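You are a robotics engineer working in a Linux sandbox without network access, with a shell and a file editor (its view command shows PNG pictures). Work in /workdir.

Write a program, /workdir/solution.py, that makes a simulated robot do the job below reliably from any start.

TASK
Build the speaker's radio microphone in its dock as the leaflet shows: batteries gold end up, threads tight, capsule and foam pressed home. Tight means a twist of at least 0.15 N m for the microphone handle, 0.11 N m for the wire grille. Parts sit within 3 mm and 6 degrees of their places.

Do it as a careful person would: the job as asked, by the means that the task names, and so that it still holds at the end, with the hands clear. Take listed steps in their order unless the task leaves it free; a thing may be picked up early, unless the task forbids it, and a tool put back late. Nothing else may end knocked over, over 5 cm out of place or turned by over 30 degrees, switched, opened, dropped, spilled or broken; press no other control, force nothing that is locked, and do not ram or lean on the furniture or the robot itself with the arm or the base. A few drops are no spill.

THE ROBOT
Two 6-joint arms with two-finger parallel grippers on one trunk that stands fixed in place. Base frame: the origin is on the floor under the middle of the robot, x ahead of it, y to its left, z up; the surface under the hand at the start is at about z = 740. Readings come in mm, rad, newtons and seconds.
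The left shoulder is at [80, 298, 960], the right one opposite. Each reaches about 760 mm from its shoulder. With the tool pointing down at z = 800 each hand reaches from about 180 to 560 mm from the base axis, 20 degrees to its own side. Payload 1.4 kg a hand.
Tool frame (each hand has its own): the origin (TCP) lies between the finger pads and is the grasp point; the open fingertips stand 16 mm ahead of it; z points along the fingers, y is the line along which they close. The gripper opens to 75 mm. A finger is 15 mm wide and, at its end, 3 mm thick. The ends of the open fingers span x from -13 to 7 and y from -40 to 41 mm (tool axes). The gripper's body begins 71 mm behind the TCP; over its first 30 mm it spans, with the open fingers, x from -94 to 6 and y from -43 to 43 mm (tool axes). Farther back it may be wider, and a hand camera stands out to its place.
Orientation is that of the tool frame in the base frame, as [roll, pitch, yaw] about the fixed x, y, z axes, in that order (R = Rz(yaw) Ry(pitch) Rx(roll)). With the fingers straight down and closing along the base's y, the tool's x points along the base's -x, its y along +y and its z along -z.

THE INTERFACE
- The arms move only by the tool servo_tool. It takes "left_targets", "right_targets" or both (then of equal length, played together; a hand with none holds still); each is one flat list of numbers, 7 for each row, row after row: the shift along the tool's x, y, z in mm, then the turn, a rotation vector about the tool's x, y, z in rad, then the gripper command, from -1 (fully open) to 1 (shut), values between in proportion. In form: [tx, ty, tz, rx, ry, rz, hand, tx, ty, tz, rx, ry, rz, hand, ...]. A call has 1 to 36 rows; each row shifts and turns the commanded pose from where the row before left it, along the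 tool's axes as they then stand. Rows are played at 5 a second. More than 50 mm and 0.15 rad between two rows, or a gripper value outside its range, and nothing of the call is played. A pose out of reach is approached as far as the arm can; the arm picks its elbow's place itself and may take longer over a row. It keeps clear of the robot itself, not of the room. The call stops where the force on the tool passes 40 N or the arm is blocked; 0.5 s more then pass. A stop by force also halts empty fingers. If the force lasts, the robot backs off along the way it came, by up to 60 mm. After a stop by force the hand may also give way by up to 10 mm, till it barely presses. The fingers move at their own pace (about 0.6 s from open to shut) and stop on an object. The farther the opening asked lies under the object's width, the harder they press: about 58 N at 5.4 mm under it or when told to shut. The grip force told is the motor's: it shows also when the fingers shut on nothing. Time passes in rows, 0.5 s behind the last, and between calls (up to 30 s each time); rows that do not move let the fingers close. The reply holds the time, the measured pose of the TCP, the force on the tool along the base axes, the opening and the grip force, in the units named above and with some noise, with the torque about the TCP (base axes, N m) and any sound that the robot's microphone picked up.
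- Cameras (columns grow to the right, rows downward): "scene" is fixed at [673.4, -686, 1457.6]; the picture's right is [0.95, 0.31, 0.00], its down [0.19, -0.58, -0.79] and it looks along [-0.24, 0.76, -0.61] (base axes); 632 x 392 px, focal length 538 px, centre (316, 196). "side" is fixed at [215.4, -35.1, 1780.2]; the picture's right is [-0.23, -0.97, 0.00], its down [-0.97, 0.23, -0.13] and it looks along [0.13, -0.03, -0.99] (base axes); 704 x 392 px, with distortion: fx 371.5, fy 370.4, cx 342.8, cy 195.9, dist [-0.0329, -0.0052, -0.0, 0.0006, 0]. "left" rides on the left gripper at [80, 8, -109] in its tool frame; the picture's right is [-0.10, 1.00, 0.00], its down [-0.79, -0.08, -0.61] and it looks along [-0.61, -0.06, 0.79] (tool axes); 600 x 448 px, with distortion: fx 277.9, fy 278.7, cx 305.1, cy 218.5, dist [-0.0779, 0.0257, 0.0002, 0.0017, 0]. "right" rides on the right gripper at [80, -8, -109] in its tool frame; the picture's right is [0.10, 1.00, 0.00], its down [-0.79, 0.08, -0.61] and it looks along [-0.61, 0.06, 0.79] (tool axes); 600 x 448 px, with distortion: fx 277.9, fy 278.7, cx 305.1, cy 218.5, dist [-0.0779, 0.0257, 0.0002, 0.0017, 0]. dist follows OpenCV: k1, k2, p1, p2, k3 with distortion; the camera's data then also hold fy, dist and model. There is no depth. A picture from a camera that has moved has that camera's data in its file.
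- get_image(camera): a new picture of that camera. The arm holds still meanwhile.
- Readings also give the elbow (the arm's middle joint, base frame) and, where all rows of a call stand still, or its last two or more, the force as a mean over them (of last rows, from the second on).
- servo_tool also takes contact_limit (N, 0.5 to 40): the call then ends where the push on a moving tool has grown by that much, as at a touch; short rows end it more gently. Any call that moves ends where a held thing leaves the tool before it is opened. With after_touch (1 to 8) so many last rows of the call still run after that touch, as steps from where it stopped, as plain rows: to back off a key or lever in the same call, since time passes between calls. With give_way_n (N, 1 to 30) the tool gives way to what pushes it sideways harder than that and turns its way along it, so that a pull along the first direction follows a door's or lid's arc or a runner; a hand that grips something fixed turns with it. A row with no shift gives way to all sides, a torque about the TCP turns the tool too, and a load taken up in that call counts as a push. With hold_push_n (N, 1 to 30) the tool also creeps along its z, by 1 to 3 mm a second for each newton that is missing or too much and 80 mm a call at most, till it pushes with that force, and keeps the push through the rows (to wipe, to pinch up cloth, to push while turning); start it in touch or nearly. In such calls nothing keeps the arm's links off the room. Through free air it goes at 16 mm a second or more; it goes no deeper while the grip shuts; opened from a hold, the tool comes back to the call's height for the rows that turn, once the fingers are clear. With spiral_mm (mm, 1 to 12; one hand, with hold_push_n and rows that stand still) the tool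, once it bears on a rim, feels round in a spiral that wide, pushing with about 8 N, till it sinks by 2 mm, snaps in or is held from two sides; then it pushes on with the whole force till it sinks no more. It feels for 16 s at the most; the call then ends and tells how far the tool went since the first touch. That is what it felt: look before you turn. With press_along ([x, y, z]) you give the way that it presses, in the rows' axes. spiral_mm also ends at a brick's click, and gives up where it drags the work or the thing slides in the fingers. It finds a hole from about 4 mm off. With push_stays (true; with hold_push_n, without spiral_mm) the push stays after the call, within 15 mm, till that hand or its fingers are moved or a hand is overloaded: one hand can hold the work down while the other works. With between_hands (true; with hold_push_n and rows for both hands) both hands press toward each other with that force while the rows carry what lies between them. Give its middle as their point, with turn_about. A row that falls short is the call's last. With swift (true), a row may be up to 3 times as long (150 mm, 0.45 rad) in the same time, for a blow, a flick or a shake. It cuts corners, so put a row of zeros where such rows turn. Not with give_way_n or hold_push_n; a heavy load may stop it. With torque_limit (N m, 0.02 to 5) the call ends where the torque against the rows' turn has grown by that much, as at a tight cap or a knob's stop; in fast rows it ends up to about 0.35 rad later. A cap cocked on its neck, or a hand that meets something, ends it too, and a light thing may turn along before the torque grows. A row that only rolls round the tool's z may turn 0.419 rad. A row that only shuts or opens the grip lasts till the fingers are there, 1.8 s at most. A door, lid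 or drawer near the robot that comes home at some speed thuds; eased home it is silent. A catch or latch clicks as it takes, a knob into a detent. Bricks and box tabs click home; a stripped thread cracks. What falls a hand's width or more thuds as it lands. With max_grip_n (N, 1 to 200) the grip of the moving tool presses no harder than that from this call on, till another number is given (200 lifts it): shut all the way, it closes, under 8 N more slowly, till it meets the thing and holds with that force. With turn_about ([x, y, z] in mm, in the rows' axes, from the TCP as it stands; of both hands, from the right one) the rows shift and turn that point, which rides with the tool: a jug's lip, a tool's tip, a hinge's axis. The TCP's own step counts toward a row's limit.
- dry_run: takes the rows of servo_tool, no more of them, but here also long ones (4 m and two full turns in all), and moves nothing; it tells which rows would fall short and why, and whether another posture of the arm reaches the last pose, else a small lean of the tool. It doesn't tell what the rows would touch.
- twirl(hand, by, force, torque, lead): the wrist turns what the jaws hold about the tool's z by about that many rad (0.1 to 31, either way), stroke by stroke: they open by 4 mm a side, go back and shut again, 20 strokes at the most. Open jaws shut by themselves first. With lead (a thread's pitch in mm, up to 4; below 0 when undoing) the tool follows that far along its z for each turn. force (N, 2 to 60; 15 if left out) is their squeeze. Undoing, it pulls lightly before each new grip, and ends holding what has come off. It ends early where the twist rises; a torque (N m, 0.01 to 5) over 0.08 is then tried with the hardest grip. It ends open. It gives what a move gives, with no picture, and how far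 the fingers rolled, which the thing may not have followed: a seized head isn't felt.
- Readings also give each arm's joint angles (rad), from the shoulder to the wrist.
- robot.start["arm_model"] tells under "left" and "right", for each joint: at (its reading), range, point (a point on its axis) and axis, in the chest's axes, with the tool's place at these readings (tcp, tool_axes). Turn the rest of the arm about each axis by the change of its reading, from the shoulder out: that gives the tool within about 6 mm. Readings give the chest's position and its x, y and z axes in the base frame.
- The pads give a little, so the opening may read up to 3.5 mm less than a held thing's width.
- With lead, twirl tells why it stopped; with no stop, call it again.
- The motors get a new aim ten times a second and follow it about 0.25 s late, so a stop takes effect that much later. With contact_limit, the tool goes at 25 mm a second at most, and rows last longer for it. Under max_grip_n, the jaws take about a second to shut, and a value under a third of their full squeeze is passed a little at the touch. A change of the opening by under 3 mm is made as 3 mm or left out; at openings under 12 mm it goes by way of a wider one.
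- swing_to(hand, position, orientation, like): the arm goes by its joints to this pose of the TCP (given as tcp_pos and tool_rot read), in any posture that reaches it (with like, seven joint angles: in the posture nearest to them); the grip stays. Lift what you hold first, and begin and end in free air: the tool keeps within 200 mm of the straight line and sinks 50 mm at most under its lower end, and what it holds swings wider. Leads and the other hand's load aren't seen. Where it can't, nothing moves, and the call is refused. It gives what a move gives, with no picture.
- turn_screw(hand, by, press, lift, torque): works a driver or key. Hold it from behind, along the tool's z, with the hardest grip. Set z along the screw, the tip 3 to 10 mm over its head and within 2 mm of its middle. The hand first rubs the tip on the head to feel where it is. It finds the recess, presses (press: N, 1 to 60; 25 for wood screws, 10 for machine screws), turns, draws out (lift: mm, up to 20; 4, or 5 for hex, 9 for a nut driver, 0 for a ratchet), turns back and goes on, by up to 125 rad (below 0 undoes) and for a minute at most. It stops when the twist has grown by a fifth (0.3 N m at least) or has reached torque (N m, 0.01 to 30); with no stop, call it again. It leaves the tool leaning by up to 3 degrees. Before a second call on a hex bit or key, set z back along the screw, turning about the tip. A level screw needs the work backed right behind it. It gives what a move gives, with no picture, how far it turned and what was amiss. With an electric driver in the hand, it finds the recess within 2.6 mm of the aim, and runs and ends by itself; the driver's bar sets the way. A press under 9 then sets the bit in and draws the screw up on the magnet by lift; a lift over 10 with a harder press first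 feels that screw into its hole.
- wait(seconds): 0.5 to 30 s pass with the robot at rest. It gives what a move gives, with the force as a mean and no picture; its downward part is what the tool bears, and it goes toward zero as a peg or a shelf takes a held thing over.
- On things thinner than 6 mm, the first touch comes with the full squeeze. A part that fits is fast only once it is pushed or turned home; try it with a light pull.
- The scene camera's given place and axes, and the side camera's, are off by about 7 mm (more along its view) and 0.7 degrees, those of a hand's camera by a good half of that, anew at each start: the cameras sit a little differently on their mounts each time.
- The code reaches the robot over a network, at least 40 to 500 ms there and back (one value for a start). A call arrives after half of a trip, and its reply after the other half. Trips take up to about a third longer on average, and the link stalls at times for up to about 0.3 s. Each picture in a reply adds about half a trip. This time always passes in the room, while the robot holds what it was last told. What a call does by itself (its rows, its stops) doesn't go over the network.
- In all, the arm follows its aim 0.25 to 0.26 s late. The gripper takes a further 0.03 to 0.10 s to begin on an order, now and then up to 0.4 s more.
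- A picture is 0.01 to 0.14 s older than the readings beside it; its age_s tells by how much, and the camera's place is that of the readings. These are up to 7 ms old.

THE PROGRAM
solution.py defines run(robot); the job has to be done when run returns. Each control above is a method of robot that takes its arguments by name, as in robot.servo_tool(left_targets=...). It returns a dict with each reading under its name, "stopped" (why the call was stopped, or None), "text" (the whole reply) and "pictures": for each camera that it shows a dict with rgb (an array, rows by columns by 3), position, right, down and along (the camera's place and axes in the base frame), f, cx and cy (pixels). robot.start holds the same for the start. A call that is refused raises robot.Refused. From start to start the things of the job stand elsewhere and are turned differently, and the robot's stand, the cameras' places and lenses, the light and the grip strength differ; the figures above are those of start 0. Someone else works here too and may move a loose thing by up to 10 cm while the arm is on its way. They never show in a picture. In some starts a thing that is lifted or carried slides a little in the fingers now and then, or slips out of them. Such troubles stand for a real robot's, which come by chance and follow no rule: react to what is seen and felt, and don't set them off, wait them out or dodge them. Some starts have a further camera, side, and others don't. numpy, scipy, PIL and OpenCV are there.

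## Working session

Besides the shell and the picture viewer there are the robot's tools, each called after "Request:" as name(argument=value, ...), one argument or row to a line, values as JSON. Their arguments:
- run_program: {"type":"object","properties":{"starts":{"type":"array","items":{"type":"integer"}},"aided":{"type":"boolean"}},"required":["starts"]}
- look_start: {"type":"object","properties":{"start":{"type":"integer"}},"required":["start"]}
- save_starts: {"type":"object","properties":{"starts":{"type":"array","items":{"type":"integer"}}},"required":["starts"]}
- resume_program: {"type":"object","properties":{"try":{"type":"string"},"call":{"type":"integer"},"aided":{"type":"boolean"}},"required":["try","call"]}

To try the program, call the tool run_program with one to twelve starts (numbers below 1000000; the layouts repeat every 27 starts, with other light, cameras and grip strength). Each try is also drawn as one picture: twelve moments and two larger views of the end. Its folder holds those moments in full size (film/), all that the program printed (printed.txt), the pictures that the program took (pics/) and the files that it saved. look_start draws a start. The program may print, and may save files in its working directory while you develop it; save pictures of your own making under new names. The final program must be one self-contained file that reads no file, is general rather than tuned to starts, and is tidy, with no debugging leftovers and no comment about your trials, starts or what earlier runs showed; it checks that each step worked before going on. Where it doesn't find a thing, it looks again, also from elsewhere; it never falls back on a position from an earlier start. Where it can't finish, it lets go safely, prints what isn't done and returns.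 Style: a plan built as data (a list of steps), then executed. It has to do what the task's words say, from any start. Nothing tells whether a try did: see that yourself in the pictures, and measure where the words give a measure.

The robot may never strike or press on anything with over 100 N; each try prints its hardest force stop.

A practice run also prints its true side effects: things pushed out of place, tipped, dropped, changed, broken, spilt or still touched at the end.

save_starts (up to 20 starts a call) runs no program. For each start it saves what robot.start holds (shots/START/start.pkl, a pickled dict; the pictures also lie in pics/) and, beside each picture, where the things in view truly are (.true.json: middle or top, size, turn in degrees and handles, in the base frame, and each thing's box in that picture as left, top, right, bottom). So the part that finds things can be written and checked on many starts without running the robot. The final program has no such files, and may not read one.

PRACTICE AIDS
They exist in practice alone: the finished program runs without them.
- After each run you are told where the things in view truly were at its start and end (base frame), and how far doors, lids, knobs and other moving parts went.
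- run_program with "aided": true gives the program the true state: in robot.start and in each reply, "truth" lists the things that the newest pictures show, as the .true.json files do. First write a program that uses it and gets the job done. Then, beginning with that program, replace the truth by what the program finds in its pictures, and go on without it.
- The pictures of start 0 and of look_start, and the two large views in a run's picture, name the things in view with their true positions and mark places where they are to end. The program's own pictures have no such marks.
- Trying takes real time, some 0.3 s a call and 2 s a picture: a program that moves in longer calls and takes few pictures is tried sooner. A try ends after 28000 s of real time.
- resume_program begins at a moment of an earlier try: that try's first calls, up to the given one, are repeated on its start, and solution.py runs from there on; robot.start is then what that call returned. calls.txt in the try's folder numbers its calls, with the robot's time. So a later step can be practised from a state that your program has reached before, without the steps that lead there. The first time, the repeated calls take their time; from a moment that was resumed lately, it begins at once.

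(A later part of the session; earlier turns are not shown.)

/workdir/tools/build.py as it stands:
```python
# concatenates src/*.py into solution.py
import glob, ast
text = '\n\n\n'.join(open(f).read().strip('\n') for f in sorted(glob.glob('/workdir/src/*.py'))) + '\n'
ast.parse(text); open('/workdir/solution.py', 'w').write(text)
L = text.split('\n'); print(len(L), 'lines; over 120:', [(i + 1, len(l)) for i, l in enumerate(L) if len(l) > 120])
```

```bash
cd /workdir; python3 tools/build.py; cp solution.py solution_v3.py; wc -l solution.py; awk 'length>120' solution.py | wc -l; python3 -m py_compile solution.py && echo compiles; grep -nE "open\(|truth|pickle|/workdir|start [0-9]|debug|TODO" solution.py | grep -v "self.open(\|def open(" ; sed -n 1,30p solution.py; diff solution_v2.py solution.py | grep '^>' | cut -c1-125
```

```text
2270 lines; over 120: []
2269 solution.py
0
compiles
"""Builds the radio microphone in its dock.

The hands' cameras find the parts by fitting their known shapes to the pictures. One Kalman filter holds the poses of
all things together with the errors of the arms' readings, so each picture corrects both. PLAN, at the end, lists the
steps; each is checked by sight and feel, and after a setback the hands are freed, the table is looked over again and
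the first step that is not done is taken anew. Lengths are in mm, angles in rad and forces in N; a pose is a 4 by 4
matrix.
"""
from collections import namedtuple

import cv2
import numpy as np
from scipy.spatial.transform import Rotation

TABLE = 740.0
X, Y, Z = np.eye(3)


# ---------------------------------------------------------------- frames

def rot(v):
    v = np.asarray(v, float)
    return Rotation.from_rotvec(v.reshape(-1, 3)).as_matrix().reshape(*v.shape, 3)


def rotvec(R):
    return Rotation.from_matrix(R).as_rotvec()


def frame(p=(0, 0, 0), R=np.eye(3)):
> SHELF_EDGE = SHELF.points[:, 0].max()
> def backed(T, rise):
>     """Tool poses that much higher: straight up, or back along the fingers where these reach under the shelf."""
>     under = np.clip((SHELF_EDGE + 40 - T[..., :1, 3]) / 8, 0, 1) * (T[..., :1, 2] < 0)
>     way = Z + under * (X + Y) * T[..., :3, 2] / np.minimum(T[..., 2:3, 2], -.5)
>     return frame(way * np.expand_dims(rise, -1)) @ T
> 
> 
>         """Lifts the hand till it and its load are clear."""
>         Q = arm.ik(backed(arm.world(), np.arange(0, 130, 10)))
> def across(*heights, cost=0):
>     return [Hold(frame(h * Z) @ turn(Y, pitch) @ DOWN @ frame([-x, 0, -ahead]), cost + ahead / 12 + .1 * i, abs(pitch))
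> # A part is joined in its first grip, slanted by SLANTS at most if that can be helped; the other grips only shift it.
>     'barrel': [Grip(36, 5, 45, across(56, 42)), Grip(36, 5, 45, across(68, 26, cost=4))],
>     'battery': [Grip(13.4, 4, 25, across(42, 28)), Grip(13.4, 4, 25, across(8, cost=4)),
>                 Grip(50, 5, 15, endwise(50))],
>     'handle': [Grip(38, 5, 58, across(66, 45)), Grip(37, 5, 58, across(16, cost=4)),
>                Grip(30, 5, 58, across(91, cost=4))],
>             lifted = arm.ik(backed(T, rise))
>             blind = 6 * (apply(T, MOUNTS[arm.name][:3, 3])[:, 0] < SHELF_EDGE - 5)
>             q = np.nan_to_num(arm.ik(backed(T, share * np.asarray(rise))))
>         attitude, middle, belief = frame(R=thing.pose[:3, :3]), thing.middle(), self.belief.snapshot()
>         if view.shows(thing) and not thing.parent and rivals(thing, attitude):
>             tries = [(view.seen[thing].score + .1, belief)]
>             for guess in (attitude, *rivals(thing, attitude)):
>                 for swing in turn(Z, np.array([0, -.06, .06, -.12, .12])):
>                     self.belief.restore(belief)
>                     thing.lay(raised(resting(thing.shape, middle, swing @ guess), perch), 6, .15)
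>                     view.track(thing)
>                     tries.append((view.seen[thing].score if view.shows(thing) else 0, self.belief.snapshot()))
>             self.belief.restore(max(tries, key=lambda t: t[0])[1])
>         self.slide(arm, backed(goal, 9), .45)
>         def lies_otherwise():
>             planned = thing.world() @ choice.grasp
>             self.locate(arm, thing)
>             return norm(unstep(inv(planned) @ thing.world() @ choice.grasp) * [1, 1, 1, 40, 40, 40]) > 12
> 
>         arm, rise = choice.arm, headroom(thing.shape, thing.world(), thing.world() @ choice.grasp)
>         self.travel(arm, arm.reach(backed(thing.world() @ choice.grasp, rise)))
>         if lies_otherwise():
>         self.settle(arm, backed(thing.world() @ choice.grasp, rise), 4, 2)
>         if lies_otherwise():
>             self.slide(arm, backed(arm.world(), rise), .5)
>             return False
>         self.slide(arm, backed(goal, rise), .5)
>         self.settle(arm, backed(goal, rise), 6, 2)
>                 self.travel(arm, arm.reach(backed(T[total.argmin()], rise)))
>         self.slide(arm, backed(arm.world(), headroom(thing.shape, thing.world(), arm.world())), .45)
>             self.travel(arm, arm.reach(backed(first, 45)))
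```

Request:
run_program(
  starts=[3009,3010,3011,3012,3013,3014,3015,3016,3017,3018,3019,3020],
)

```text
start 3009: the program ran to its end; ended at 891 s after 411 calls; force stops 0; side effects: none; picture: runs/062_start3009/film.png
truly, at the start (base frame, mm): microphone dock middle [342.0, -58.0, 755.0], turned 110.0 degrees; battery barrel middle [311.0, 130.0, 778.0], turned -52.0 degrees; slim battery middle [483.0, -138.0, 765.0], turned 104.0 degrees; slim battery middle [520.0, -113.0, 765.0], turned 78.0 degrees; six-sided ring middle [551.0, 45.0, 744.0], turned 132.0 degrees; channel ring middle [472.0, 53.0, 744.0], turned 50.0 degrees; microphone handle middle [343.0, 207.0, 760.0], turned -171.0 degrees; microphone capsule middle [475.0, -209.0, 751.0], turned -87.0 degrees; wire grille middle [464.0, -45.0, 766.0], turned -30.0 degrees; foam windscreen middle [466.0, -271.0, 763.0], turned 89.0 degrees; capsule holder middle [398.0, -172.0, 748.0], turned -90.0 degrees; cell holder middle [398.0, 113.0, 753.0], turned -90.0 degrees; pizza box inner wall middle [426.0, 368.0, 741.0], turned to 0.0 degrees (shut 90.0, open 0.0); pizza box left front ear middle [315.0, 424.0, 741.0], turned to -0.0 degrees (shut 90.0, open 0.0); pizza box wall top middle [426.0, 396.0, 741.0], turned to -0.0 degrees (shut 90.0, open 0.0); folded blue t-shirt middle [389.0, -537.0, 769.0], turned -89.0 degrees
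truly, at the end (base frame, mm): microphone dock middle [342.0, -58.0, 755.0], turned 110.0 degrees; battery barrel middle [342.0, -58.0, 787.0], turned -70.0 degrees; slim battery middle [340.0, -51.0, 813.0], turned -153.0 degrees; slim battery middle [344.0, -66.0, 813.0], turned 108.0 degrees; six-sided ring middle [342.0, -59.0, 897.0], turned 89.0 degrees; channel ring middle [342.0, -59.0, 906.0], turned -160.0 degrees; microphone handle middle [342.0, -58.0, 867.0], turned 106.0 degrees; microphone capsule middle [342.0, -59.0, 927.0], turned -147.0 degrees; wire grille middle [342.0, -59.0, 937.0], turned 135.0 degrees; foam windscreen middle [342.0, -59.0, 948.0], turned -74.0 degrees; folded blue t-shirt middle [389.0, -537.0, 769.0], turned -89.0 degrees; folded blue t-shirt middle [385.0, -535.0, 749.0], turned -91.0 degrees; pizza box left back ear middle [315.0, 657.0, 741.0], turned to 0.0 degrees (shut 90.0, open 0.0); pizza box front wall middle [426.0, 424.0, 741.0], turned to -0.0 degrees (shut 90.0, open 0.0); pizza box middle [426.0, 541.0, 741.0], turned 0.0 degrees; pizza box inner wall middle [426.0, 368.0, 741.0], turned to 0.0 degrees (shut 90.0, open 0.0)
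truly, parts that move: pizza box inner wall turns from 90 (shut) to 0 (open) degrees: 0 at the start, 0 to 0 on the way, 0 at the end; pizza box left front ear turns from 90 (shut) to 0 (open) degrees: -0 at the start, -0 to -0 on the way, -0 at the end; pizza box wall top turns from 90 (shut) to 0 (open) degrees: -0 at the start, -0 to -0 on the way, -0 at the end; pizza box front wall turns from 90 (shut) to 0 (open) degrees: -0 at the start, -0 to -0 on the way, -0 at the end; pizza box right front ear turns from 90 (shut) to 0 (open) degrees: -0 at the start, -0 to -0 on the way, -0 at the end; pizza box left side turns from 90 (shut) to 0 (open) degrees: 0 at the start, 0 to 0 on the way, 0 at the end; pizza box left back ear turns from 90 (shut) to 0 (open) degrees: 0 at the start, 0 to 0 on the way, 0 at the end
Setback: the six-sided ring is not where it should be.
The microphone is built.

start 3010: the program ran to its end; ended at 687 s after 381 calls; force stops 0; side effects: none; picture: runs/062_start3010/film.png
truly, at the start (base frame, mm): microphone dock middle [436.0, 36.0, 755.0], turned -4.0 degrees; battery barrel middle [544.0, 294.0, 778.0], turned 21.0 degrees; slim battery middle [421.0, -84.0, 765.0], turned 83.0 degrees; slim battery middle [459.0, 160.0, 765.0], turned -98.0 degrees; six-sided ring middle [519.0, 165.0, 744.0], turned 103.0 degrees; channel ring middle [569.0, 72.0, 744.0], turned -25.0 degrees; microphone handle middle [289.0, 28.0, 760.0], turned 134.0 degrees; microphone capsule middle [419.0, -183.0, 751.0], turned 4.0 degrees; wire grille middle [359.0, -166.0, 766.0], turned 0.0 degrees; foam windscreen middle [557.0, -78.0, 763.0], turned -92.0 degrees; cell holder middle [348.0, 213.0, 753.0], turned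 -90.0 degrees; capsule holder middle [348.0, -72.0, 748.0], turned -90.0 degrees; pizza box inner wall middle [376.0, 468.0, 741.0], turned to 0.0 degrees (shut 90.0, open 0.0); pizza box wall top middle [376.0, 496.0, 741.0], turned to -0.0 degrees (shut 90.0, open 0.0); folded blue t-shirt middle [339.0, -437.0, 769.0], turned -89.0 degrees; folded blue t-shirt middle [335.0, -435.0, 749.0], turned -91.0 degrees
truly, at the end (base frame, mm): microphone dock middle [381.0, 374.0, 755.0], turned 88.0 degrees; battery barrel middle [380.0, 374.0, 788.0], turned 87.0 degrees; slim battery middle [381.0, 382.0, 813.0], turned 27.0 degrees; slim battery middle [380.0, 366.0, 813.0], turned -13.0 degrees; six-sided ring middle [380.0, 374.0, 897.0], turned 112.0 degrees; channel ring middle [381.0, 374.0, 906.0], turned -148.0 degrees; microphone handle middle [380.0, 374.0, 867.0], turned 153.0 degrees; microphone capsule middle [380.0, 374.0, 927.0], turned 108.0 degrees; wire grille middle [380.0, 374.0, 937.0], turned -155.0 degrees; foam windscreen middle [380.0, 374.0, 948.0], turned -38.0 degrees; folded blue t-shirt middle [339.0, -437.0, 769.0], turned -89.0 degrees; pizza box left front ear middle [265.0, 524.0, 741.0], turned to -0.0 degrees (shut 90.0, open 0.0); folded blue t-shirt middle [335.0, -435.0, 749.0], turned -91.0 degrees; pizza box left side middle [265.0, 641.0, 741.0], turned to 0.0 degrees (shut 90.0, open 0.0); pizza box wall top middle [376.0, 496.0, 741.0], turned to -0.0 degrees (shut 90.0, open 0.0); pizza box inner wall middle [376.0, 468.0, 741.0], turned to 0.0 degrees (shut 90.0, open 0.0)
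truly, parts that move: pizza box inner wall turns from 90 (shut) to 0 (open) degrees: 0 at the start, 0 to 0 on the way, 0 at the end; pizza box wall top turns from 90 (shut) to 0 (open) degrees: -0 at the start, -0 to -0 on the way, -0 at the end; pizza box left front ear turns from 90 (shut) to 0 (open) degrees: -0 at the start, -0 to -0 on the way, -0 at the end; pizza box front wall turns from 90 (shut) to 0 (open) degrees: -0 at the start, -0 to -0 on the way, -0 at the end; pizza box right front ear turns from 90 (shut) to 0 (open) degrees: -0 at the start, -0 to -0 on the way, -0 at the end; pizza box left side turns from 90 (shut) to 0 (open) degrees: 0 at the start, 0 to 0 on the way, 0 at the end
Setback: a fingertip reaches too far into the ring.
The microphone is built.

start 3011: the program ran to its end; ended at 723 s after 422 calls; force stops 0; side effects: none; picture: runs/062_start3011/film.png
truly, at the start (base frame, mm): microphone dock middle [428.0, 79.0, 755.0], turned -97.0 degrees; battery barrel middle [264.0, 299.0, 778.0], turned -68.0 degrees; slim battery middle [328.0, 88.0, 765.0], turned 150.0 degrees; slim battery middle [520.0, 209.0, 765.0], turned 127.0 degrees; six-sided ring middle [568.0, 48.0, 744.0], turned 33.0 degrees; channel ring middle [444.0, 208.0, 744.0], turned 21.0 degrees; microphone handle middle [253.0, 205.0, 760.0], turned -56.0 degrees; microphone capsule middle [253.0, 78.0, 751.0], turned 48.0 degrees; wire grille middle [538.0, -42.0, 766.0], turned 152.0 degrees; foam windscreen middle [364.0, -127.0, 763.0], turned 67.0 degrees; cell holder middle [348.0, 263.0, 753.0], turned -90.0 degrees; capsule holder middle [348.0, -22.0, 748.0], turned -90.0 degrees; pizza box inner wall middle [376.0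, 518.0, 741.0], turned to 0.0 degrees (shut 90.0, open 0.0); pizza box wall top middle [376.0, 546.0, 741.0], turned to -0.0 degrees (shut 90.0, open 0.0); pizza box left front ear middle [265.0, 574.0, 741.0], turned to -0.0 degrees (shut 90.0, open 0.0); pizza box front wall middle [376.0, 574.0, 741.0], turned to -0.0 degrees (shut 90.0, open 0.0)
truly, at the end (base frame, mm): microphone dock middle [297.0, 405.0, 755.0], turned -78.0 degrees; battery barrel middle [297.0, 405.0, 788.0], turned -80.0 degrees; slim battery middle [296.0, 413.0, 813.0], turned -125.0 degrees; slim battery middle [298.0, 397.0, 813.0], turned -146.0 degrees; six-sided ring middle [297.0, 404.0, 897.0], turned -3.0 degrees; channel ring middle [297.0, 404.0, 906.0], turned 124.0 degrees; microphone handle middle [297.0, 405.0, 867.0], turned -109.0 degrees; microphone capsule middle [297.0, 404.0, 927.0], turned -82.0 degrees; wire grille middle [297.0, 404.0, 937.0], turned -169.0 degrees; foam windscreen middle [297.0, 404.0, 948.0], turned -88.0 degrees; folded blue t-shirt middle [339.0, -387.0, 769.0], turned -89.0 degrees; pizza box left front ear middle [265.0, 574.0, 741.0], turned to -0.0 degrees (shut 90.0, open 0.0); folded blue t-shirt middle [335.0, -385.0, 749.0], turned -91.0 degrees; pizza box inner wall middle [376.0, 518.0, 741.0], turned to 0.0 degrees (shut 90.0, open 0.0); pizza box wall top middle [376.0, 546.0, 741.0], turned to -0.0 degrees (shut 90.0, open 0.0); pizza box front wall middle [376.0, 574.0, 741.0], turned to -0.0 degrees (shut 90.0, open 0.0)
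truly, parts that move: pizza box inner wall turns from 90 (shut) to 0 (open) degrees: 0 at the start, 0 to 0 on the way, 0 at the end; pizza box wall top turns from 90 (shut) to 0 (open) degrees: -0 at the start, -0 to -0 on the way, -0 at the end; pizza box left front ear turns from 90 (shut) to 0 (open) degrees: -0 at the start, -0 to -0 on the way, -0 at the end; pizza box front wall turns from 90 (shut) to 0 (open) degrees: -0 at the start, -0 to -0 on the way, -0 at the end; pizza box left side turns from 90 (shut) to 0 (open) degrees: 0 at the start, 0 to 0 on the way, 0 at the end; pizza box right front ear turns from 90 (shut) to 0 (open) degrees: -0 at the start, -0 to -0 on the way, -0 at the end
The microphone is built.

start 3012: the program ran to its end; ended at 990 s after 531 calls; force stops 0; side effects: none; picture: runs/062_start3012/film.png
truly, at the start (base frame, mm): microphone dock middle [512.0, 185.0, 755.0], turned -1.0 degrees; battery barrel middle [412.0, 172.0, 778.0], turned -118.0 degrees; slim battery middle [290.0, 81.0, 765.0], turned -83.0 degrees; slim battery middle [518.0, -125.0, 765.0], turned 143.0 degrees; six-sided ring middle [570.0, 314.0, 744.0], turned 82.0 degrees; channel ring middle [397.0, 79.0, 744.0], turned -73.0 degrees; microphone handle middle [307.0, 142.0, 760.0], turned -180.0 degrees; microphone capsule middle [474.0, 53.0, 751.0], turned 159.0 degrees; wire grille middle [361.0, -106.0, 766.0], turned 119.0 degrees; foam windscreen middle [256.0, 16.0, 763.0], turned 58.0 degrees; folded blue t-shirt middle [339.0, -387.0, 769.0], turned -89.0 degrees; folded blue t-shirt middle [335.0, -385.0, 749.0], turned -91.0 degrees; cell holder middle [348.0, 263.0, 753.0], turned -90.0 degrees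; capsule holder middle [348.0, -22.0, 748.0], turned -90.0 degrees; pizza box inner wall middle [376.0, 518.0, 741.0], turned to 0.0 degrees (shut 90.0, open 0.0); pizza box wall top middle [376.0, 546.0, 741.0], turned to -0.0 degrees (shut 90.0, open 0.0)
truly, at the end (base frame, mm): microphone dock middle [325.0, 406.0, 755.0], turned 102.0 degrees; battery barrel middle [325.0, 406.0, 788.0], turned 102.0 degrees; slim battery middle [326.0, 398.0, 813.0], turned -73.0 degrees; slim battery middle [324.0, 414.0, 813.0], turned 178.0 degrees; six-sided ring middle [326.0, 406.0, 897.0], turned 37.0 degrees; channel ring middle [325.0, 406.0, 906.0], turned -43.0 degrees; microphone handle middle [325.0, 406.0, 867.0], turned -146.0 degrees; microphone capsule middle [325.0, 406.0, 927.0], turned -148.0 degrees; wire grille middle [325.0, 406.0, 937.0], turned -60.0 degrees; foam windscreen middle [325.0, 406.0, 948.0], turned 51.0 degrees; pizza box left front ear middle [265.0, 574.0, 741.0], turned to -0.0 degrees (shut 90.0, open 0.0); folded blue t-shirt middle [339.0, -387.0, 769.0], turned -89.0 degrees; folded blue t-shirt middle [335.0, -385.0, 749.0], turned -91.0 degrees; pizza box inner wall middle [376.0, 518.0, 741.0], turned to 0.0 degrees (shut 90.0, open 0.0); pizza box wall top middle [376.0, 546.0, 741.0], turned to -0.0 degrees (shut 90.0, open 0.0); pizza box front wall middle [376.0, 574.0, 741.0], turned to -0.0 degrees (shut 90.0, open 0.0)
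truly, parts that move: pizza box inner wall turns from 90 (shut) to 0 (open) degrees: 0 at the start, 0 to 0 on the way, 0 at the end; pizza box wall top turns from 90 (shut) to 0 (open) degrees: -0 at the start, -0 to -0 on the way, -0 at the end; pizza box left front ear turns from 90 (shut) to 0 (open) degrees: -0 at the start, -0 to -0 on the way, -0 at the end; pizza box front wall turns from 90 (shut) to 0 (open) degrees: -0 at the start, -0 to -0 on the way, -0 at the end; pizza box left side turns from 90 (shut) to 0 (open) degrees: 0 at the start, 0 to 0 on the way, 0 at the end; pizza box right front ear turns from 90 (shut) to 0 (open) degrees: -0 at the start, -0 to -0 on the way, -0 at the end
Setback: the barrel has slipped out.
Setback: the part does not go in.
The microphone is built.

start 3013: the program ran to its end; ended at 791 s after 413 calls; force stops 0; side effects: none; picture: runs/062_start3013/film.png
truly, at the start (base frame, mm): microphone dock middle [402.0, -94.0, 755.0], turned -11.0 degrees; battery barrel middle [198.0, -29.0, 778.0], turned -150.0 degrees; slim battery middle [522.0, -6.0, 765.0], turned -92.0 degrees; slim battery middle [232.0, 73.0, 765.0], turned 179.0 degrees; six-sided ring middle [446.0, 54.0, 744.0], turned 48.0 degrees; channel ring middle [412.0, -331.0, 744.0], turned 156.0 degrees; microphone handle middle [440.0, 183.0, 760.0], turned -128.0 degrees; microphone capsule middle [501.0, -88.0, 751.0], turned -113.0 degrees; wire grille middle [266.0, -120.0, 766.0], turned -41.0 degrees; foam windscreen middle [495.0, -253.0, 763.0], turned 103.0 degrees; capsule holder middle [298.0, -222.0, 748.0], turned -90.0 degrees; cell holder middle [298.0, 63.0, 753.0], turned -90.0 degrees; pizza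 box inner wall middle [326.0, 318.0, 741.0], turned to 0.0 degrees (shut 90.0, open 0.0); pizza box wall top middle [326.0, 346.0, 741.0], turned to -0.0 degrees (shut 90.0, open 0.0); pizza box left front ear middle [215.0, 374.0, 741.0], turned to -0.0 degrees (shut 90.0, open 0.0); pizza box front wall middle [326.0, 374.0, 741.0], turned to -0.0 degrees (shut 90.0, open 0.0)
truly, at the end (base frame, mm): microphone dock middle [388.0, -225.0, 755.0], turned -97.0 degrees; battery barrel middle [388.0, -225.0, 788.0], turned -98.0 degrees; slim battery middle [389.0, -217.0, 813.0], turned 172.0 degrees; slim battery middle [386.0, -232.0, 813.0], turned 119.0 degrees; six-sided ring middle [388.0, -225.0, 897.0], turned 80.0 degrees; channel ring middle [388.0, -225.0, 906.0], turned 169.0 degrees; microphone handle middle [388.0, -225.0, 867.0], turned 100.0 degrees; microphone capsule middle [388.0, -225.0, 927.0], turned 125.0 degrees; wire grille middle [388.0, -225.0, 937.0], turned 146.0 degrees; foam windscreen middle [388.0, -225.0, 948.0], turned 173.0 degrees; folded blue t-shirt middle [289.0, -587.0, 769.0], turned -89.0 degrees; pizza box left side middle [215.0, 491.0, 741.0], turned to 0.0 degrees (shut 90.0, open 0.0); folded blue t-shirt middle [285.0, -585.0, 749.0], turned -91.0 degrees; pizza box middle [326.0, 491.0, 741.0], turned 0.0 degrees; pizza box left front ear middle [215.0, 374.0, 741.0], turned to -0.0 degrees (shut 90.0, open 0.0); pizza box left back ear middle [215.0, 607.0, 741.0], turned to 0.0 degrees (shut 90.0, open 0.0)
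truly, parts that move: pizza box inner wall turns from 90 (shut) to 0 (open) degrees: 0 at the start, 0 to 0 on the way, 0 at the end; pizza box wall top turns from 90 (shut) to 0 (open) degrees: -0 at the start, -0 to -0 on the way, -0 at the end; pizza box left front ear turns from 90 (shut) to 0 (open) degrees: -0 at the start, -0 to -0 on the way, -0 at the end; pizza box front wall turns from 90 (shut) to 0 (open) degrees: -0 at the start, -0 to -0 on the way, -0 at the end; pizza box right front ear turns from 90 (shut) to 0 (open) degrees: -0 at the start, -0 to -0 on the way, -0 at the end; pizza box right side turns from 90 (shut) to 0 (open) degrees: 0 at the start, 0 to 0 on the way, 0 at the end; pizza box left side turns from 90 (shut) to 0 (open) degrees: 0 at the start, 0 to 0 on the way, 0 at the end; pizza box left back ear turns from 90 (shut) to 0 (open) degrees: 0 at the start, 0 to 0 on the way, 0 at the end
Setback: a fingertip reaches too far into the ring.
The microphone is built.

start 3014: the program ran to its end; ended at 834 s after 440 calls; force stops 0; side effects: none; picture: runs/062_start3014/film.png
truly, at the start (base frame, mm): microphone dock middle [431.0, 7.0, 755.0], turned -120.0 degrees; battery barrel middle [390.0, 184.0, 778.0], turned 163.0 degrees; slim battery middle [394.0, 295.0, 765.0], turned -128.0 degrees; slim battery middle [252.0, 0.0, 765.0], turned 10.0 degrees; six-sided ring middle [530.0, -154.0, 744.0], turned 179.0 degrees; channel ring middle [311.0, -303.0, 744.0], turned 78.0 degrees; microphone handle middle [254.0, -71.0, 760.0], turned 7.0 degrees; microphone capsule middle [420.0, -277.0, 751.0], turned 145.0 degrees; wire grille middle [370.0, -150.0, 766.0], turned 10.0 degrees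; foam windscreen middle [506.0, -254.0, 763.0], turned 58.0 degrees; cell holder middle [298.0, 113.0, 753.0], turned -90.0 degrees; folded blue t-shirt middle [289.0, -537.0, 769.0], turned -89.0 degrees; folded blue t-shirt middle [285.0, -535.0, 749.0], turned -91.0 degrees; pizza box inner wall middle [326.0, 368.0, 741.0], turned to 0.0 degrees (shut 90.0, open 0.0); pizza box wall top middle [326.0, 396.0, 741.0], turned to -0.0 degrees (shut 90.0, open 0.0); pizza box front wall middle [326.0, 424.0, 741.0], turned to -0.0 degrees (shut 90.0, open 0.0)
truly, at the end (base frame, mm): microphone dock middle [392.0, -60.0, 755.0], turned -77.0 degrees; battery barrel middle [392.0, -60.0, 788.0], turned 102.0 degrees; slim battery middle [390.0, -53.0, 813.0], turned -5.0 degrees; slim battery middle [393.0, -68.0, 813.0], turned -70.0 degrees; six-sided ring middle [392.0, -60.0, 897.0], turned -139.0 degrees; channel ring middle [392.0, -60.0, 906.0], turned 134.0 degrees; microphone handle middle [392.0, -60.0, 867.0], turned 36.0 degrees; microphone capsule middle [392.0, -60.0, 927.0], turned 159.0 degrees; wire grille middle [392.0, -60.0, 937.0], turned 177.0 degrees; foam windscreen middle [392.0, -60.0, 948.0], turned 51.0 degrees; folded blue t-shirt middle [289.0, -537.0, 769.0], turned -89.0 degrees; folded blue t-shirt middle [285.0, -535.0, 749.0], turned -91.0 degrees; pizza box left side middle [215.0, 541.0, 741.0], turned to 0.0 degrees (shut 90.0, open 0.0); pizza box left front ear middle [215.0, 424.0, 741.0], turned to -0.0 degrees (shut 90.0, open 0.0); pizza box middle [326.0, 541.0, 741.0], turned 0.0 degrees; pizza box front wall middle [326.0, 424.0, 741.0], turned to -0.0 degrees (shut 90.0, open 0.0)
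truly, parts that move: pizza box inner wall turns from 90 (shut) to 0 (open) degrees: 0 at the start, 0 to 0 on the way, 0 at the end; pizza box wall top turns from 90 (shut) to 0 (open) degrees: -0 at the start, -0 to -0 on the way, -0 at the end; pizza box front wall turns from 90 (shut) to 0 (open) degrees: -0 at the start, -0 to -0 on the way, -0 at the end; pizza box left front ear turns from 90 (shut) to 0 (open) degrees: -0 at the start, -0 to -0 on the way, -0 at the end; pizza box right front ear turns from 90 (shut) to 0 (open) degrees: -0 at the start, -0 to -0 on the way, -0 at the end; pizza box left side turns from 90 (shut) to 0 (open) degrees: 0 at the start, 0 to 0 on the way, 0 at the end
Setback: the grille is not where it should be.
Setback: the grille is not where it should be.
The microphone is built.

start 3015: the program ran to its end; ended at 748 s after 405 calls; force stops 0; side effects: none; picture: runs/062_start3015/film.png
truly, at the start (base frame, mm): microphone dock middle [423.0, -42.0, 755.0], turned -104.0 degrees; battery barrel middle [474.0, 227.0, 778.0], turned -46.0 degrees; slim battery middle [376.0, 194.0, 765.0], turned 176.0 degrees; slim battery middle [332.0, 195.0, 765.0], turned 125.0 degrees; six-sided ring middle [418.0, 116.0, 744.0], turned -5.0 degrees; channel ring middle [381.0, -188.0, 744.0], turned -143.0 degrees; microphone handle middle [211.0, 166.0, 760.0], turned 14.0 degrees; microphone capsule middle [406.0, -269.0, 751.0], turned 71.0 degrees; wire grille middle [255.0, -59.0, 766.0], turned 8.0 degrees; foam windscreen middle [318.0, -277.0, 763.0], turned 139.0 degrees; capsule holder middle [298.0, -172.0, 748.0], turned -90.0 degrees; cell holder middle [298.0, 113.0, 753.0], turned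 -90.0 degrees; pizza box inner wall middle [326.0, 368.0, 741.0], turned to 0.0 degrees (shut 90.0, open 0.0); pizza box wall top middle [326.0, 396.0, 741.0], turned to -0.0 degrees (shut 90.0, open 0.0); pizza box front wall middle [326.0, 425.0, 741.0], turned to -0.0 degrees (shut 90.0, open 0.0); leaflet middle [669.0, -69.0, 873.0], turned -92.0 degrees
truly, at the end (base frame, mm): microphone dock middle [342.0, -80.0, 755.0], turned -61.0 degrees; battery barrel middle [342.0, -79.0, 788.0], turned 117.0 degrees; slim battery middle [338.0, -72.0, 813.0], turned 111.0 degrees; slim battery middle [345.0, -87.0, 813.0], turned 14.0 degrees; six-sided ring middle [341.0, -80.0, 897.0], turned -155.0 degrees; channel ring middle [341.0, -80.0, 906.0], turned -134.0 degrees; microphone handle middle [342.0, -79.0, 867.0], turned 171.0 degrees; microphone capsule middle [342.0, -79.0, 927.0], turned -142.0 degrees; wire grille middle [342.0, -79.0, 937.0], turned -160.0 degrees; foam windscreen middle [342.0, -79.0, 948.0], turned 149.0 degrees; folded blue t-shirt middle [290.0, -537.0, 769.0], turned -89.0 degrees; folded blue t-shirt middle [285.0, -535.0, 749.0], turned -91.0 degrees; pizza box left side middle [214.0, 541.0, 741.0], turned to 0.0 degrees (shut 90.0, open 0.0); pizza box left front ear middle [214.0, 424.0, 741.0], turned to -0.0 degrees (shut 90.0, open 0.0); pizza box middle [326.0, 541.0, 741.0], turned 0.0 degrees; pizza box front wall middle [326.0, 425.0, 741.0], turned to -0.0 degrees (shut 90.0, open 0.0)
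truly, parts that move: pizza box inner wall turns from 90 (shut) to 0 (open) degrees: 0 at the start, 0 to 0 on the way, 0 at the end; pizza box wall top turns from 90 (shut) to 0 (open) degrees: -0 at the start, -0 to -0 on the way, -0 at the end; pizza box front wall turns from 90 (shut) to 0 (open) degrees: -0 at the start, -0 to -0 on the way, -0 at the end; pizza box left front ear turns from 90 (shut) to 0 (open) degrees: -0 at the start, -0 to -0 on the way, -0 at the end; pizza box right front ear turns from 90 (shut) to 0 (open) degrees: -0 at the start, -0 to -0 on the way, -0 at the end; pizza box left side turns from 90 (shut) to 0 (open) degrees: 0 at the start, 0 to 0 on the way, 0 at the end; pizza box left back ear turns from 90 (shut) to 0 (open) degrees: 0 at the start, 0 to 0 on the way, 0 at the end
The microphone is built.

start 3016: the program ran to its end; ended at 1133 s after 537 calls; force stops 0; side effects: none; picture: runs/062_start3016/film.png
truly, at the start (base frame, mm): microphone dock middle [529.0, -2.0, 755.0], turned -2.0 degrees; battery barrel middle [380.0, -10.0, 778.0], turned 95.0 degrees; slim battery middle [505.0, 248.0, 765.0], turned -31.0 degrees; slim battery middle [628.0, 52.0, 765.0], turned 107.0 degrees; six-sided ring middle [319.0, 235.0, 744.0], turned 111.0 degrees; channel ring middle [562.0, -253.0, 744.0], turned 9.0 degrees; microphone handle middle [529.0, 120.0, 760.0], turned -114.0 degrees; microphone capsule middle [436.0, -14.0, 751.0], turned -121.0 degrees; wire grille middle [645.0, -41.0, 766.0], turned 80.0 degrees; foam windscreen middle [320.0, -134.0, 763.0], turned 68.0 degrees; cell holder middle [398.0, 163.0, 753.0], turned -90.0 degrees; capsule holder middle [398.0,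 -122.0, 748.0], turned -90.0 degrees; pizza box inner wall middle [426.0, 418.0, 741.0], turned to 0.0 degrees (shut 90.0, open 0.0); pizza box wall top middle [426.0, 446.0, 741.0], turned to -0.0 degrees (shut 90.0, open 0.0); pizza box left front ear middle [315.0, 474.0, 741.0], turned to -0.0 degrees (shut 90.0, open 0.0); pizza box front wall middle [426.0, 474.0, 741.0], turned to -0.0 degrees (shut 90.0, open 0.0)
truly, at the end (base frame, mm): microphone dock middle [381.0, 321.0, 755.0], turned -93.0 degrees; battery barrel middle [381.0, 321.0, 788.0], turned 86.0 degrees; slim battery middle [380.0, 313.0, 813.0], turned 40.0 degrees; slim battery middle [382.0, 329.0, 813.0], turned -175.0 degrees; six-sided ring middle [381.0, 321.0, 897.0], turned 88.0 degrees; channel ring middle [382.0, 321.0, 906.0], turned 81.0 degrees; microphone handle middle [381.0, 321.0, 867.0], turned -123.0 degrees; microphone capsule middle [381.0, 321.0, 927.0], turned 111.0 degrees; wire grille middle [381.0, 321.0, 937.0], turned 11.0 degrees; foam windscreen middle [381.0, 321.0, 948.0], turned -123.0 degrees; folded blue t-shirt middle [389.0, -487.0, 769.0], turned -89.0 degrees; pizza box left front ear middle [315.0, 474.0, 741.0], turned to -0.0 degrees (shut 90.0, open 0.0); folded blue t-shirt middle [385.0, -485.0, 749.0], turned -91.0 degrees; pizza box left side middle [315.0, 591.0, 741.0], turned to 0.0 degrees (shut 90.0, open 0.0); pizza box front wall middle [426.0, 474.0, 741.0], turned to -0.0 degrees (shut 90.0, open 0.0); pizza box wall top middle [426.0, 446.0, 741.0], turned to -0.0 degrees (shut 90.0, open 0.0)
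truly, parts that move: pizza box inner wall turns from 90 (shut) to 0 (open) degrees: 0 at the start, 0 to 0 on the way, 0 at the end; pizza box wall top turns from 90 (shut) to 0 (open) degrees: -0 at the start, -0 to -0 on the way, -0 at the end; pizza box left front ear turns from 90 (shut) to 0 (open) degrees: -0 at the start, -0 to -0 on the way, -0 at the end; pizza box front wall turns from 90 (shut) to 0 (open) degrees: -0 at the start, -0 to -0 on the way, -0 at the end; pizza box right front ear turns from 90 (shut) to 0 (open) degrees: -0 at the start, -0 to -0 on the way, -0 at the end; pizza box left side turns from 90 (shut) to 0 (open) degrees: 0 at the start, 0 to 0 on the way, 0 at the end; pizza box left back ear turns from 90 (shut) to 0 (open) degrees: 0 at the start, 0 to 0 on the way, 0 at the end
Setback: the right arm was stopped: stopped in row 17 (right hand): the held thing left the tool; the commanded pose is now the measured one.
The microphone is built.

start 3017: the program ran to its end; ended at 783 s after 416 calls; force stops 0; side effects: none; picture: runs/062_start3017/film.png
truly, at the start (base frame, mm): microphone dock middle [435.0, -2.0, 755.0], turned 96.0 degrees; battery barrel middle [197.0, 308.0, 778.0], turned -24.0 degrees; slim battery middle [316.0, 57.0, 765.0], turned 98.0 degrees; slim battery middle [240.0, -33.0, 765.0], turned -139.0 degrees; six-sided ring middle [216.0, 35.0, 744.0], turned 139.0 degrees; channel ring middle [524.0, 161.0, 744.0], turned 85.0 degrees; microphone handle middle [434.0, 156.0, 760.0], turned -60.0 degrees; microphone capsule middle [392.0, -133.0, 751.0], turned -175.0 degrees; wire grille middle [475.0, -122.0, 766.0], turned 94.0 degrees; foam windscreen middle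 [272.0, -206.0, 763.0], turned -4.0 degrees; cell holder middle [298.0, 163.0, 753.0], turned -90.0 degrees; capsule holder middle [298.0, -122.0, 748.0], turned -90.0 degrees; pizza box inner wall middle [326.0, 418.0, 741.0], turned to 0.0 degrees (shut 90.0, open 0.0); pizza box wall top middle [326.0, 446.0, 741.0], turned to -0.0 degrees (shut 90.0, open 0.0); pizza box front wall middle [326.0, 474.0, 741.0], turned to -0.0 degrees (shut 90.0, open 0.0); pizza box left front ear middle [215.0, 474.0, 741.0], turned to -0.0 degrees (shut 90.0, open 0.0)
truly, at the end (base frame, mm): microphone dock middle [402.0, 319.0, 755.0], turned 75.0 degrees; battery barrel middle [402.0, 319.0, 788.0], turned -107.0 degrees; slim battery middle [399.0, 312.0, 813.0], turned 167.0 degrees; slim battery middle [405.0, 327.0, 813.0], turned -82.0 degrees; six-sided ring middle [402.0, 319.0, 897.0], turned 130.0 degrees; channel ring middle [402.0, 319.0, 906.0], turned -129.0 degrees; microphone handle middle [402.0, 319.0, 867.0], turned 100.0 degrees; microphone capsule middle [402.0, 319.0, 927.0], turned 138.0 degrees; wire grille middle [402.0, 319.0, 937.0], turned 153.0 degrees; foam windscreen middle [402.0, 319.0, 948.0], turned 57.0 degrees; folded blue t-shirt middle [289.0, -487.0, 769.0], turned -89.0 degrees; pizza box left front ear middle [215.0, 474.0, 741.0], turned to -0.0 degrees (shut 90.0, open 0.0); folded blue t-shirt middle [285.0, -485.0, 749.0], turned -91.0 degrees; pizza box left side middle [215.0, 591.0, 741.0], turned to 0.0 degrees (shut 90.0, open 0.0); pizza box front wall middle [326.0, 474.0, 741.0], turned to -0.0 degrees (shut 90.0, open 0.0); pizza box wall top middle [326.0, 446.0, 741.0], turned to -0.0 degrees (shut 90.0, open 0.0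)
truly, parts that move: pizza box inner wall turns from 90 (shut) to 0 (open) degrees: 0 at the start, 0 to 0 on the way, 0 at the end; pizza box wall top turns from 90 (shut) to 0 (open) degrees: -0 at the start, -0 to -0 on the way, -0 at the end; pizza box front wall turns from 90 (shut) to 0 (open) degrees: -0 at the start, -0 to -0 on the way, -0 at the end; pizza box left front ear turns from 90 (shut) to 0 (open) degrees: -0 at the start, -0 to -0 on the way, -0 at the end; pizza box right front ear turns from 90 (shut) to 0 (open) degrees: -0 at the start, -0 to -0 on the way, -0 at the end; pizza box left side turns from 90 (shut) to 0 (open) degrees: 0 at the start, 0 to 0 on the way, 0 at the end
Setback: the dock is not where it should be.
Setback: the left arm was stopped: stopped in row 5 (left hand): the held thing left the tool; the commanded pose is now the measured one.
The microphone is built.

start 3018: the program ran to its end; ended at 1380 s after 648 calls; force stops 0; side effects: none; picture: runs/062_start3018/film.png
truly, at the start (base frame, mm): microphone dock middle [379.0, 42.0, 755.0], turned -69.0 degrees; battery barrel middle [607.0, 252.0, 778.0], turned -173.0 degrees; slim battery middle [420.0, 361.0, 765.0], turned 99.0 degrees; slim battery middle [552.0, 226.0, 765.0], turned -119.0 degrees; six-sided ring middle [623.0, 31.0, 744.0], turned -124.0 degrees; channel ring middle [529.0, -135.0, 744.0], turned -93.0 degrees; microphone handle middle [522.0, 125.0, 760.0], turned 90.0 degrees; microphone capsule middle [571.0, 23.0, 751.0], turned 179.0 degrees; wire grille middle [318.0, -119.0, 766.0], turned 168.0 degrees; foam windscreen middle [504.0, -1.0, 763.0], turned 174.0 degrees; cell holder middle [398.0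, 213.0, 753.0], turned -90.0 degrees; capsule holder middle [398.0, -72.0, 748.0], turned -90.0 degrees; pizza box inner wall middle [426.0, 468.0, 741.0], turned to 0.0 degrees (shut 90.0, open 0.0); pizza box wall top middle [426.0, 496.0, 741.0], turned to -0.0 degrees (shut 90.0, open 0.0); pizza box left front ear middle [314.0, 524.0, 741.0], turned to -0.0 degrees (shut 90.0, open 0.0); pizza box front wall middle [426.0, 525.0, 741.0], turned to -0.0 degrees (shut 90.0, open 0.0)
truly, at the end (base frame, mm): microphone dock middle [328.0, 53.0, 755.0], turned -152.0 degrees; battery barrel middle [328.0, 53.0, 788.0], turned -153.0 degrees; slim battery middle [335.0, 56.0, 813.0], turned -68.0 degrees; slim battery middle [321.0, 50.0, 813.0], turned -78.0 degrees; six-sided ring middle [328.0, 53.0, 897.0], turned 54.0 degrees; channel ring middle [328.0, 53.0, 906.0], turned -69.0 degrees; microphone handle middle [328.0, 53.0, 867.0], turned 20.0 degrees; microphone capsule middle [328.0, 53.0, 927.0], turned 169.0 degrees; wire grille middle [328.0, 53.0, 937.0], turned -154.0 degrees; foam windscreen middle [328.0, 53.0, 948.0], turned -144.0 degrees; folded blue t-shirt middle [390.0, -437.0, 769.0], turned -89.0 degrees; pizza box left front ear middle [314.0, 524.0, 741.0], turned to -0.0 degrees (shut 90.0, open 0.0); folded blue t-shirt middle [385.0, -435.0, 749.0], turned -91.0 degrees; pizza box left side middle [314.0, 641.0, 741.0], turned to 0.0 degrees (shut 90.0, open 0.0); pizza box wall top middle [426.0, 496.0, 741.0], turned to -0.0 degrees (shut 90.0, open 0.0); pizza box front wall middle [426.0, 525.0, 741.0], turned to -0.0 degrees (shut 90.0, open 0.0)
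truly, parts that move: pizza box inner wall turns from 90 (shut) to 0 (open) degrees: 0 at the start, 0 to 0 on the way, 0 at the end; pizza box wall top turns from 90 (shut) to 0 (open) degrees: -0 at the start, -0 to -0 on the way, -0 at the end; pizza box left front ear turns from 90 (shut) to 0 (open) degrees: -0 at the start, -0 to -0 on the way, -0 at the end; pizza box front wall turns from 90 (shut) to 0 (open) degrees: -0 at the start, -0 to -0 on the way, -0 at the end; pizza box left side turns from 90 (shut) to 0 (open) degrees: 0 at the start, 0 to 0 on the way, 0 at the end; pizza box right front ear turns from 90 (shut) to 0 (open) degrees: -0 at the start, -0 to -0 on the way, -0 at the end; pizza box right side turns from 90 (shut) to 0 (open) degrees: 0 at the start, 0 to 0 on the way, 0 at the end
Setback: the battery is not where it should be.
Setback: the handle is not where it should be.
Setback: the handle is not where it should be.
The microphone is built.

start 3019: the program ran to its end; ended at 761 s after 413 calls; force stops 0; side effects: none; picture: runs/062_start3019/film.png
truly, at the start (base frame, mm): microphone dock middle [384.0, -56.0, 755.0], turned -87.0 degrees; battery barrel middle [543.0, 89.0, 778.0], turned -146.0 degrees; slim battery middle [253.0, 39.0, 765.0], turned -123.0 degrees; slim battery middle [429.0, 73.0, 765.0], turned 47.0 degrees; six-sided ring middle [314.0, 277.0, 744.0], turned 94.0 degrees; channel ring middle [577.0, -224.0, 744.0], turned -29.0 degrees; microphone handle middle [535.0, -32.0, 760.0], turned 99.0 degrees; microphone capsule middle [279.0, -49.0, 751.0], turned -45.0 degrees; wire grille middle [490.0, -260.0, 766.0], turned -51.0 degrees; foam windscreen middle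 [485.0, -176.0, 763.0], turned 170.0 degrees; cell holder middle [348.0, 113.0, 753.0], turned -90.0 degrees; folded blue t-shirt middle [339.0, -537.0, 769.0], turned -89.0 degrees; folded blue t-shirt middle [335.0, -535.0, 749.0], turned -91.0 degrees; pizza box inner wall middle [376.0, 368.0, 741.0], turned to 0.0 degrees (shut 90.0, open 0.0); pizza box wall top middle [376.0, 396.0, 741.0], turned to -0.0 degrees (shut 90.0, open 0.0); capsule holder middle [348.0, -172.0, 748.0], turned -90.0 degrees
truly, at the end (base frame, mm): microphone dock middle [353.0, -285.0, 755.0], turned -109.0 degrees; battery barrel middle [353.0, -285.0, 788.0], turned -109.0 degrees; slim battery middle [356.0, -278.0, 813.0], turned 125.0 degrees; slim battery middle [350.0, -293.0, 813.0], turned -89.0 degrees; six-sided ring middle [354.0, -285.0, 897.0], turned 28.0 degrees; channel ring middle [353.0, -286.0, 906.0], turned -30.0 degrees; microphone handle middle [353.0, -285.0, 867.0], turned 69.0 degrees; microphone capsule middle [353.0, -286.0, 927.0], turned -135.0 degrees; wire grille middle [353.0, -286.0, 937.0], turned 22.0 degrees; foam windscreen middle [353.0, -286.0, 948.0], turned -115.0 degrees; folded blue t-shirt middle [339.0, -537.0, 769.0], turned -89.0 degrees; folded blue t-shirt middle [335.0, -535.0, 749.0], turned -91.0 degrees; pizza box left front ear middle [265.0, 424.0, 741.0], turned to -0.0 degrees (shut 90.0, open 0.0); pizza box left side middle [265.0, 541.0, 741.0], turned to 0.0 degrees (shut 90.0, open 0.0); pizza box front wall middle [376.0, 424.0, 741.0], turned to -0.0 degrees (shut 90.0, open 0.0); pizza box left back ear middle [265.0, 657.0, 741.0], turned to 0.0 degrees (shut 90.0, open 0.0)
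truly, parts that move: pizza box inner wall turns from 90 (shut) to 0 (open) degrees: 0 at the start, 0 to 0 on the way, 0 at the end; pizza box wall top turns from 90 (shut) to 0 (open) degrees: -0 at the start, -0 to -0 on the way, -0 at the end; pizza box left front ear turns from 90 (shut) to 0 (open) degrees: -0 at the start, -0 to -0 on the way, -0 at the end; pizza box front wall turns from 90 (shut) to 0 (open) degrees: -0 at the start, -0 to -0 on the way, -0 at the end; pizza box right front ear turns from 90 (shut) to 0 (open) degrees: -0 at the start, -0 to -0 on the way, -0 at the end; pizza box left side turns from 90 (shut) to 0 (open) degrees: 0 at the start, 0 to 0 on the way, 0 at the end; pizza box left back ear turns from 90 (shut) to 0 (open) degrees: 0 at the start, 0 to 0 on the way, 0 at the end
Setback: the foam is not where it should be.
The microphone is built.

start 3020: the program ran to its end; ended at 698 s after 355 calls; force stops 0; side effects: none; picture: runs/062_start3020/film.png
truly, at the start (base frame, mm): microphone dock middle [385.0, -111.0, 755.0], turned -19.0 degrees; battery barrel middle [315.0, 93.0, 778.0], turned -136.0 degrees; slim battery middle [297.0, 36.0, 765.0], turned 80.0 degrees; slim battery middle [376.0, 178.0, 765.0], turned -41.0 degrees; six-sided ring middle [507.0, 139.0, 744.0], turned 38.0 degrees; channel ring middle [519.0, -59.0, 744.0], turned 171.0 degrees; microphone handle middle [534.0, 10.0, 760.0], turned -63.0 degrees; microphone capsule middle [534.0, -244.0, 751.0], turned -26.0 degrees; wire grille middle [557.0, -130.0, 766.0], turned -136.0 degrees; foam windscreen middle [385.0, -299.0, 763.0], turned -169.0 degrees; capsule holder middle [398.0, -222.0, 748.0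], turned -90.0 degrees; cell holder middle [398.0, 63.0, 753.0], turned -90.0 degrees; pizza box inner wall middle [426.0, 318.0, 741.0], turned to 0.0 degrees (shut 90.0, open 0.0); pizza box left front ear middle [315.0, 374.0, 741.0], turned to -0.0 degrees (shut 90.0, open 0.0); pizza box wall top middle [426.0, 346.0, 741.0], turned to -0.0 degrees (shut 90.0, open 0.0); pizza box front wall middle [426.0, 374.0, 741.0], turned to -0.0 degrees (shut 90.0, open 0.0)
truly, at the end (base frame, mm): microphone dock middle [306.0, -83.0, 755.0], turned 75.0 degrees; battery barrel middle [306.0, -83.0, 788.0], turned -107.0 degrees; slim battery middle [308.0, -75.0, 813.0], turned 32.0 degrees; slim battery middle [303.0, -91.0, 813.0], turned 50.0 degrees; six-sided ring middle [306.0, -83.0, 897.0], turned -140.0 degrees; channel ring middle [306.0, -83.0, 906.0], turned 72.0 degrees; microphone handle middle [306.0, -83.0, 867.0], turned 26.0 degrees; microphone capsule middle [306.0, -83.0, 927.0], turned 134.0 degrees; wire grille middle [306.0, -83.0, 937.0], turned -118.0 degrees; foam windscreen middle [306.0, -83.0, 948.0], turned -163.0 degrees; pizza box left side middle [315.0, 491.0, 741.0], turned to 0.0 degrees (shut 90.0, open 0.0); pizza box left front ear middle [315.0, 374.0, 741.0], turned to -0.0 degrees (shut 90.0, open 0.0); pizza box left back ear middle [315.0, 607.0, 741.0], turned to 0.0 degrees (shut 90.0, open 0.0); folded blue t-shirt middle [389.0, -587.0, 769.0], turned -89.0 degrees; folded blue t-shirt middle [385.0, -585.0, 749.0], turned -91.0 degrees; pizza box middle [426.0, 491.0, 741.0], turned 0.0 degrees
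truly, parts that move: pizza box inner wall turns from 90 (shut) to 0 (open) degrees: 0 at the start, 0 to 0 on the way, 0 at the end; pizza box left front ear turns from 90 (shut) to 0 (open) degrees: -0 at the start, -0 to -0 on the way, -0 at the end; pizza box wall top turns from 90 (shut) to 0 (open) degrees: -0 at the start, -0 to -0 on the way, -0 at the end; pizza box front wall turns from 90 (shut) to 0 (open) degrees: -0 at the start, -0 to -0 on the way, -0 at the end; pizza box left side turns from 90 (shut) to 0 (open) degrees: 0 at the start, 0 to 0 on the way, 0 at the end; pizza box right front ear turns from 90 (shut) to 0 (open) degrees: -0 at the start, -0 to -0 on the way, -0 at the end; pizza box left back ear turns from 90 (shut) to 0 (open) degrees: 0 at the start, 0 to 0 on the way, 0 at the end; pizza box back wall turns from 90 (shut) to 0 (open) degrees: -0 at the start, -0 to -0 on the way, -0 at the end
The microphone is built.
```

```bash
cd /workdir && cmp solution.py solution_v3.py && echo same && python3 -m py_compile solution.py && wc -l solution.py && grep -nE "open\(|pickle|truth|imwrite|np\.save|np\.load" solution.py | head; ls -d */062* 062* 2>/dev/null | head -20; ls
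```

```text
same
2269 solution.py
1003:    def open(self, arm, opening):
1887:        self.open(arm, arm.grip.width + spare if arm.grip else arm.opening)
1949:            self.open(arm, arm.width + 14)
2123:            self.open(arm, opening)
runs/062_start3009
runs/062_start3010
runs/062_start3011
runs/062_start3012
runs/062_start3013
runs/062_start3014
runs/062_start3015
runs/062_start3016
runs/062_start3017
runs/062_start3018
runs/062_start3019
runs/062_start3020
__pycache__
pics
runs
shots
solution.py
solution_v1.py
solution_v2.py
solution_v3.py
src
src_ctx10
src_ctx4
src_ctx5
src_ctx6
src_ctx7
src_ctx8
src_ctx9
src_run043
src_run045
src_run048
src_run049
src_run051
src_run052
src_run053
src_run055
src_run056
src_run057
src_run059
src_run061
start0
tools
view
```

```bash
cd /workdir && ls runs/062_start3012 && for d in runs/062_start*; do echo "== $d"; cat $d/printed.txt | tail -12; done
```

```text
calls.txt
film
film.png
pics
printed.txt
solution.py
== runs/062_start3009
Setback: the six-sided ring is not where it should be.
The microphone is built.
== runs/062_start3010
Setback: a fingertip reaches too far into the ring.
The microphone is built.
== runs/062_start3011
The microphone is built.
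== runs/062_start3012
Setback: the barrel has slipped out.
Setback: the part does not go in.
The microphone is built.
== runs/062_start3013
Setback: a fingertip reaches too far into the ring.
The microphone is built.
== runs/062_start3014
Setback: the grille is not where it should be.
Setback: the grille is not where it should be.
The microphone is built.
== runs/062_start3015
The microphone is built.
== runs/062_start3016
Setback: the right arm was stopped: stopped in row 17 (right hand): the held thing left the tool; the commanded pose is now the measured one.
The microphone is built.
== runs/062_start3017
Setback: the dock is not where it should be.
Setback: the left arm was stopped: stopped in row 5 (left hand): the held thing left the tool; the commanded pose is now the measured one.
The microphone is built.
== runs/062_start3018
Setback: the battery is not where it should be.
Setback: the handle is not where it should be.
Setback: the handle is not where it should be.
The microphone is built.
== runs/062_start3019
Setback: the foam is not where it should be.
The microphone is built.
== runs/062_start3020
The microphone is built.
```

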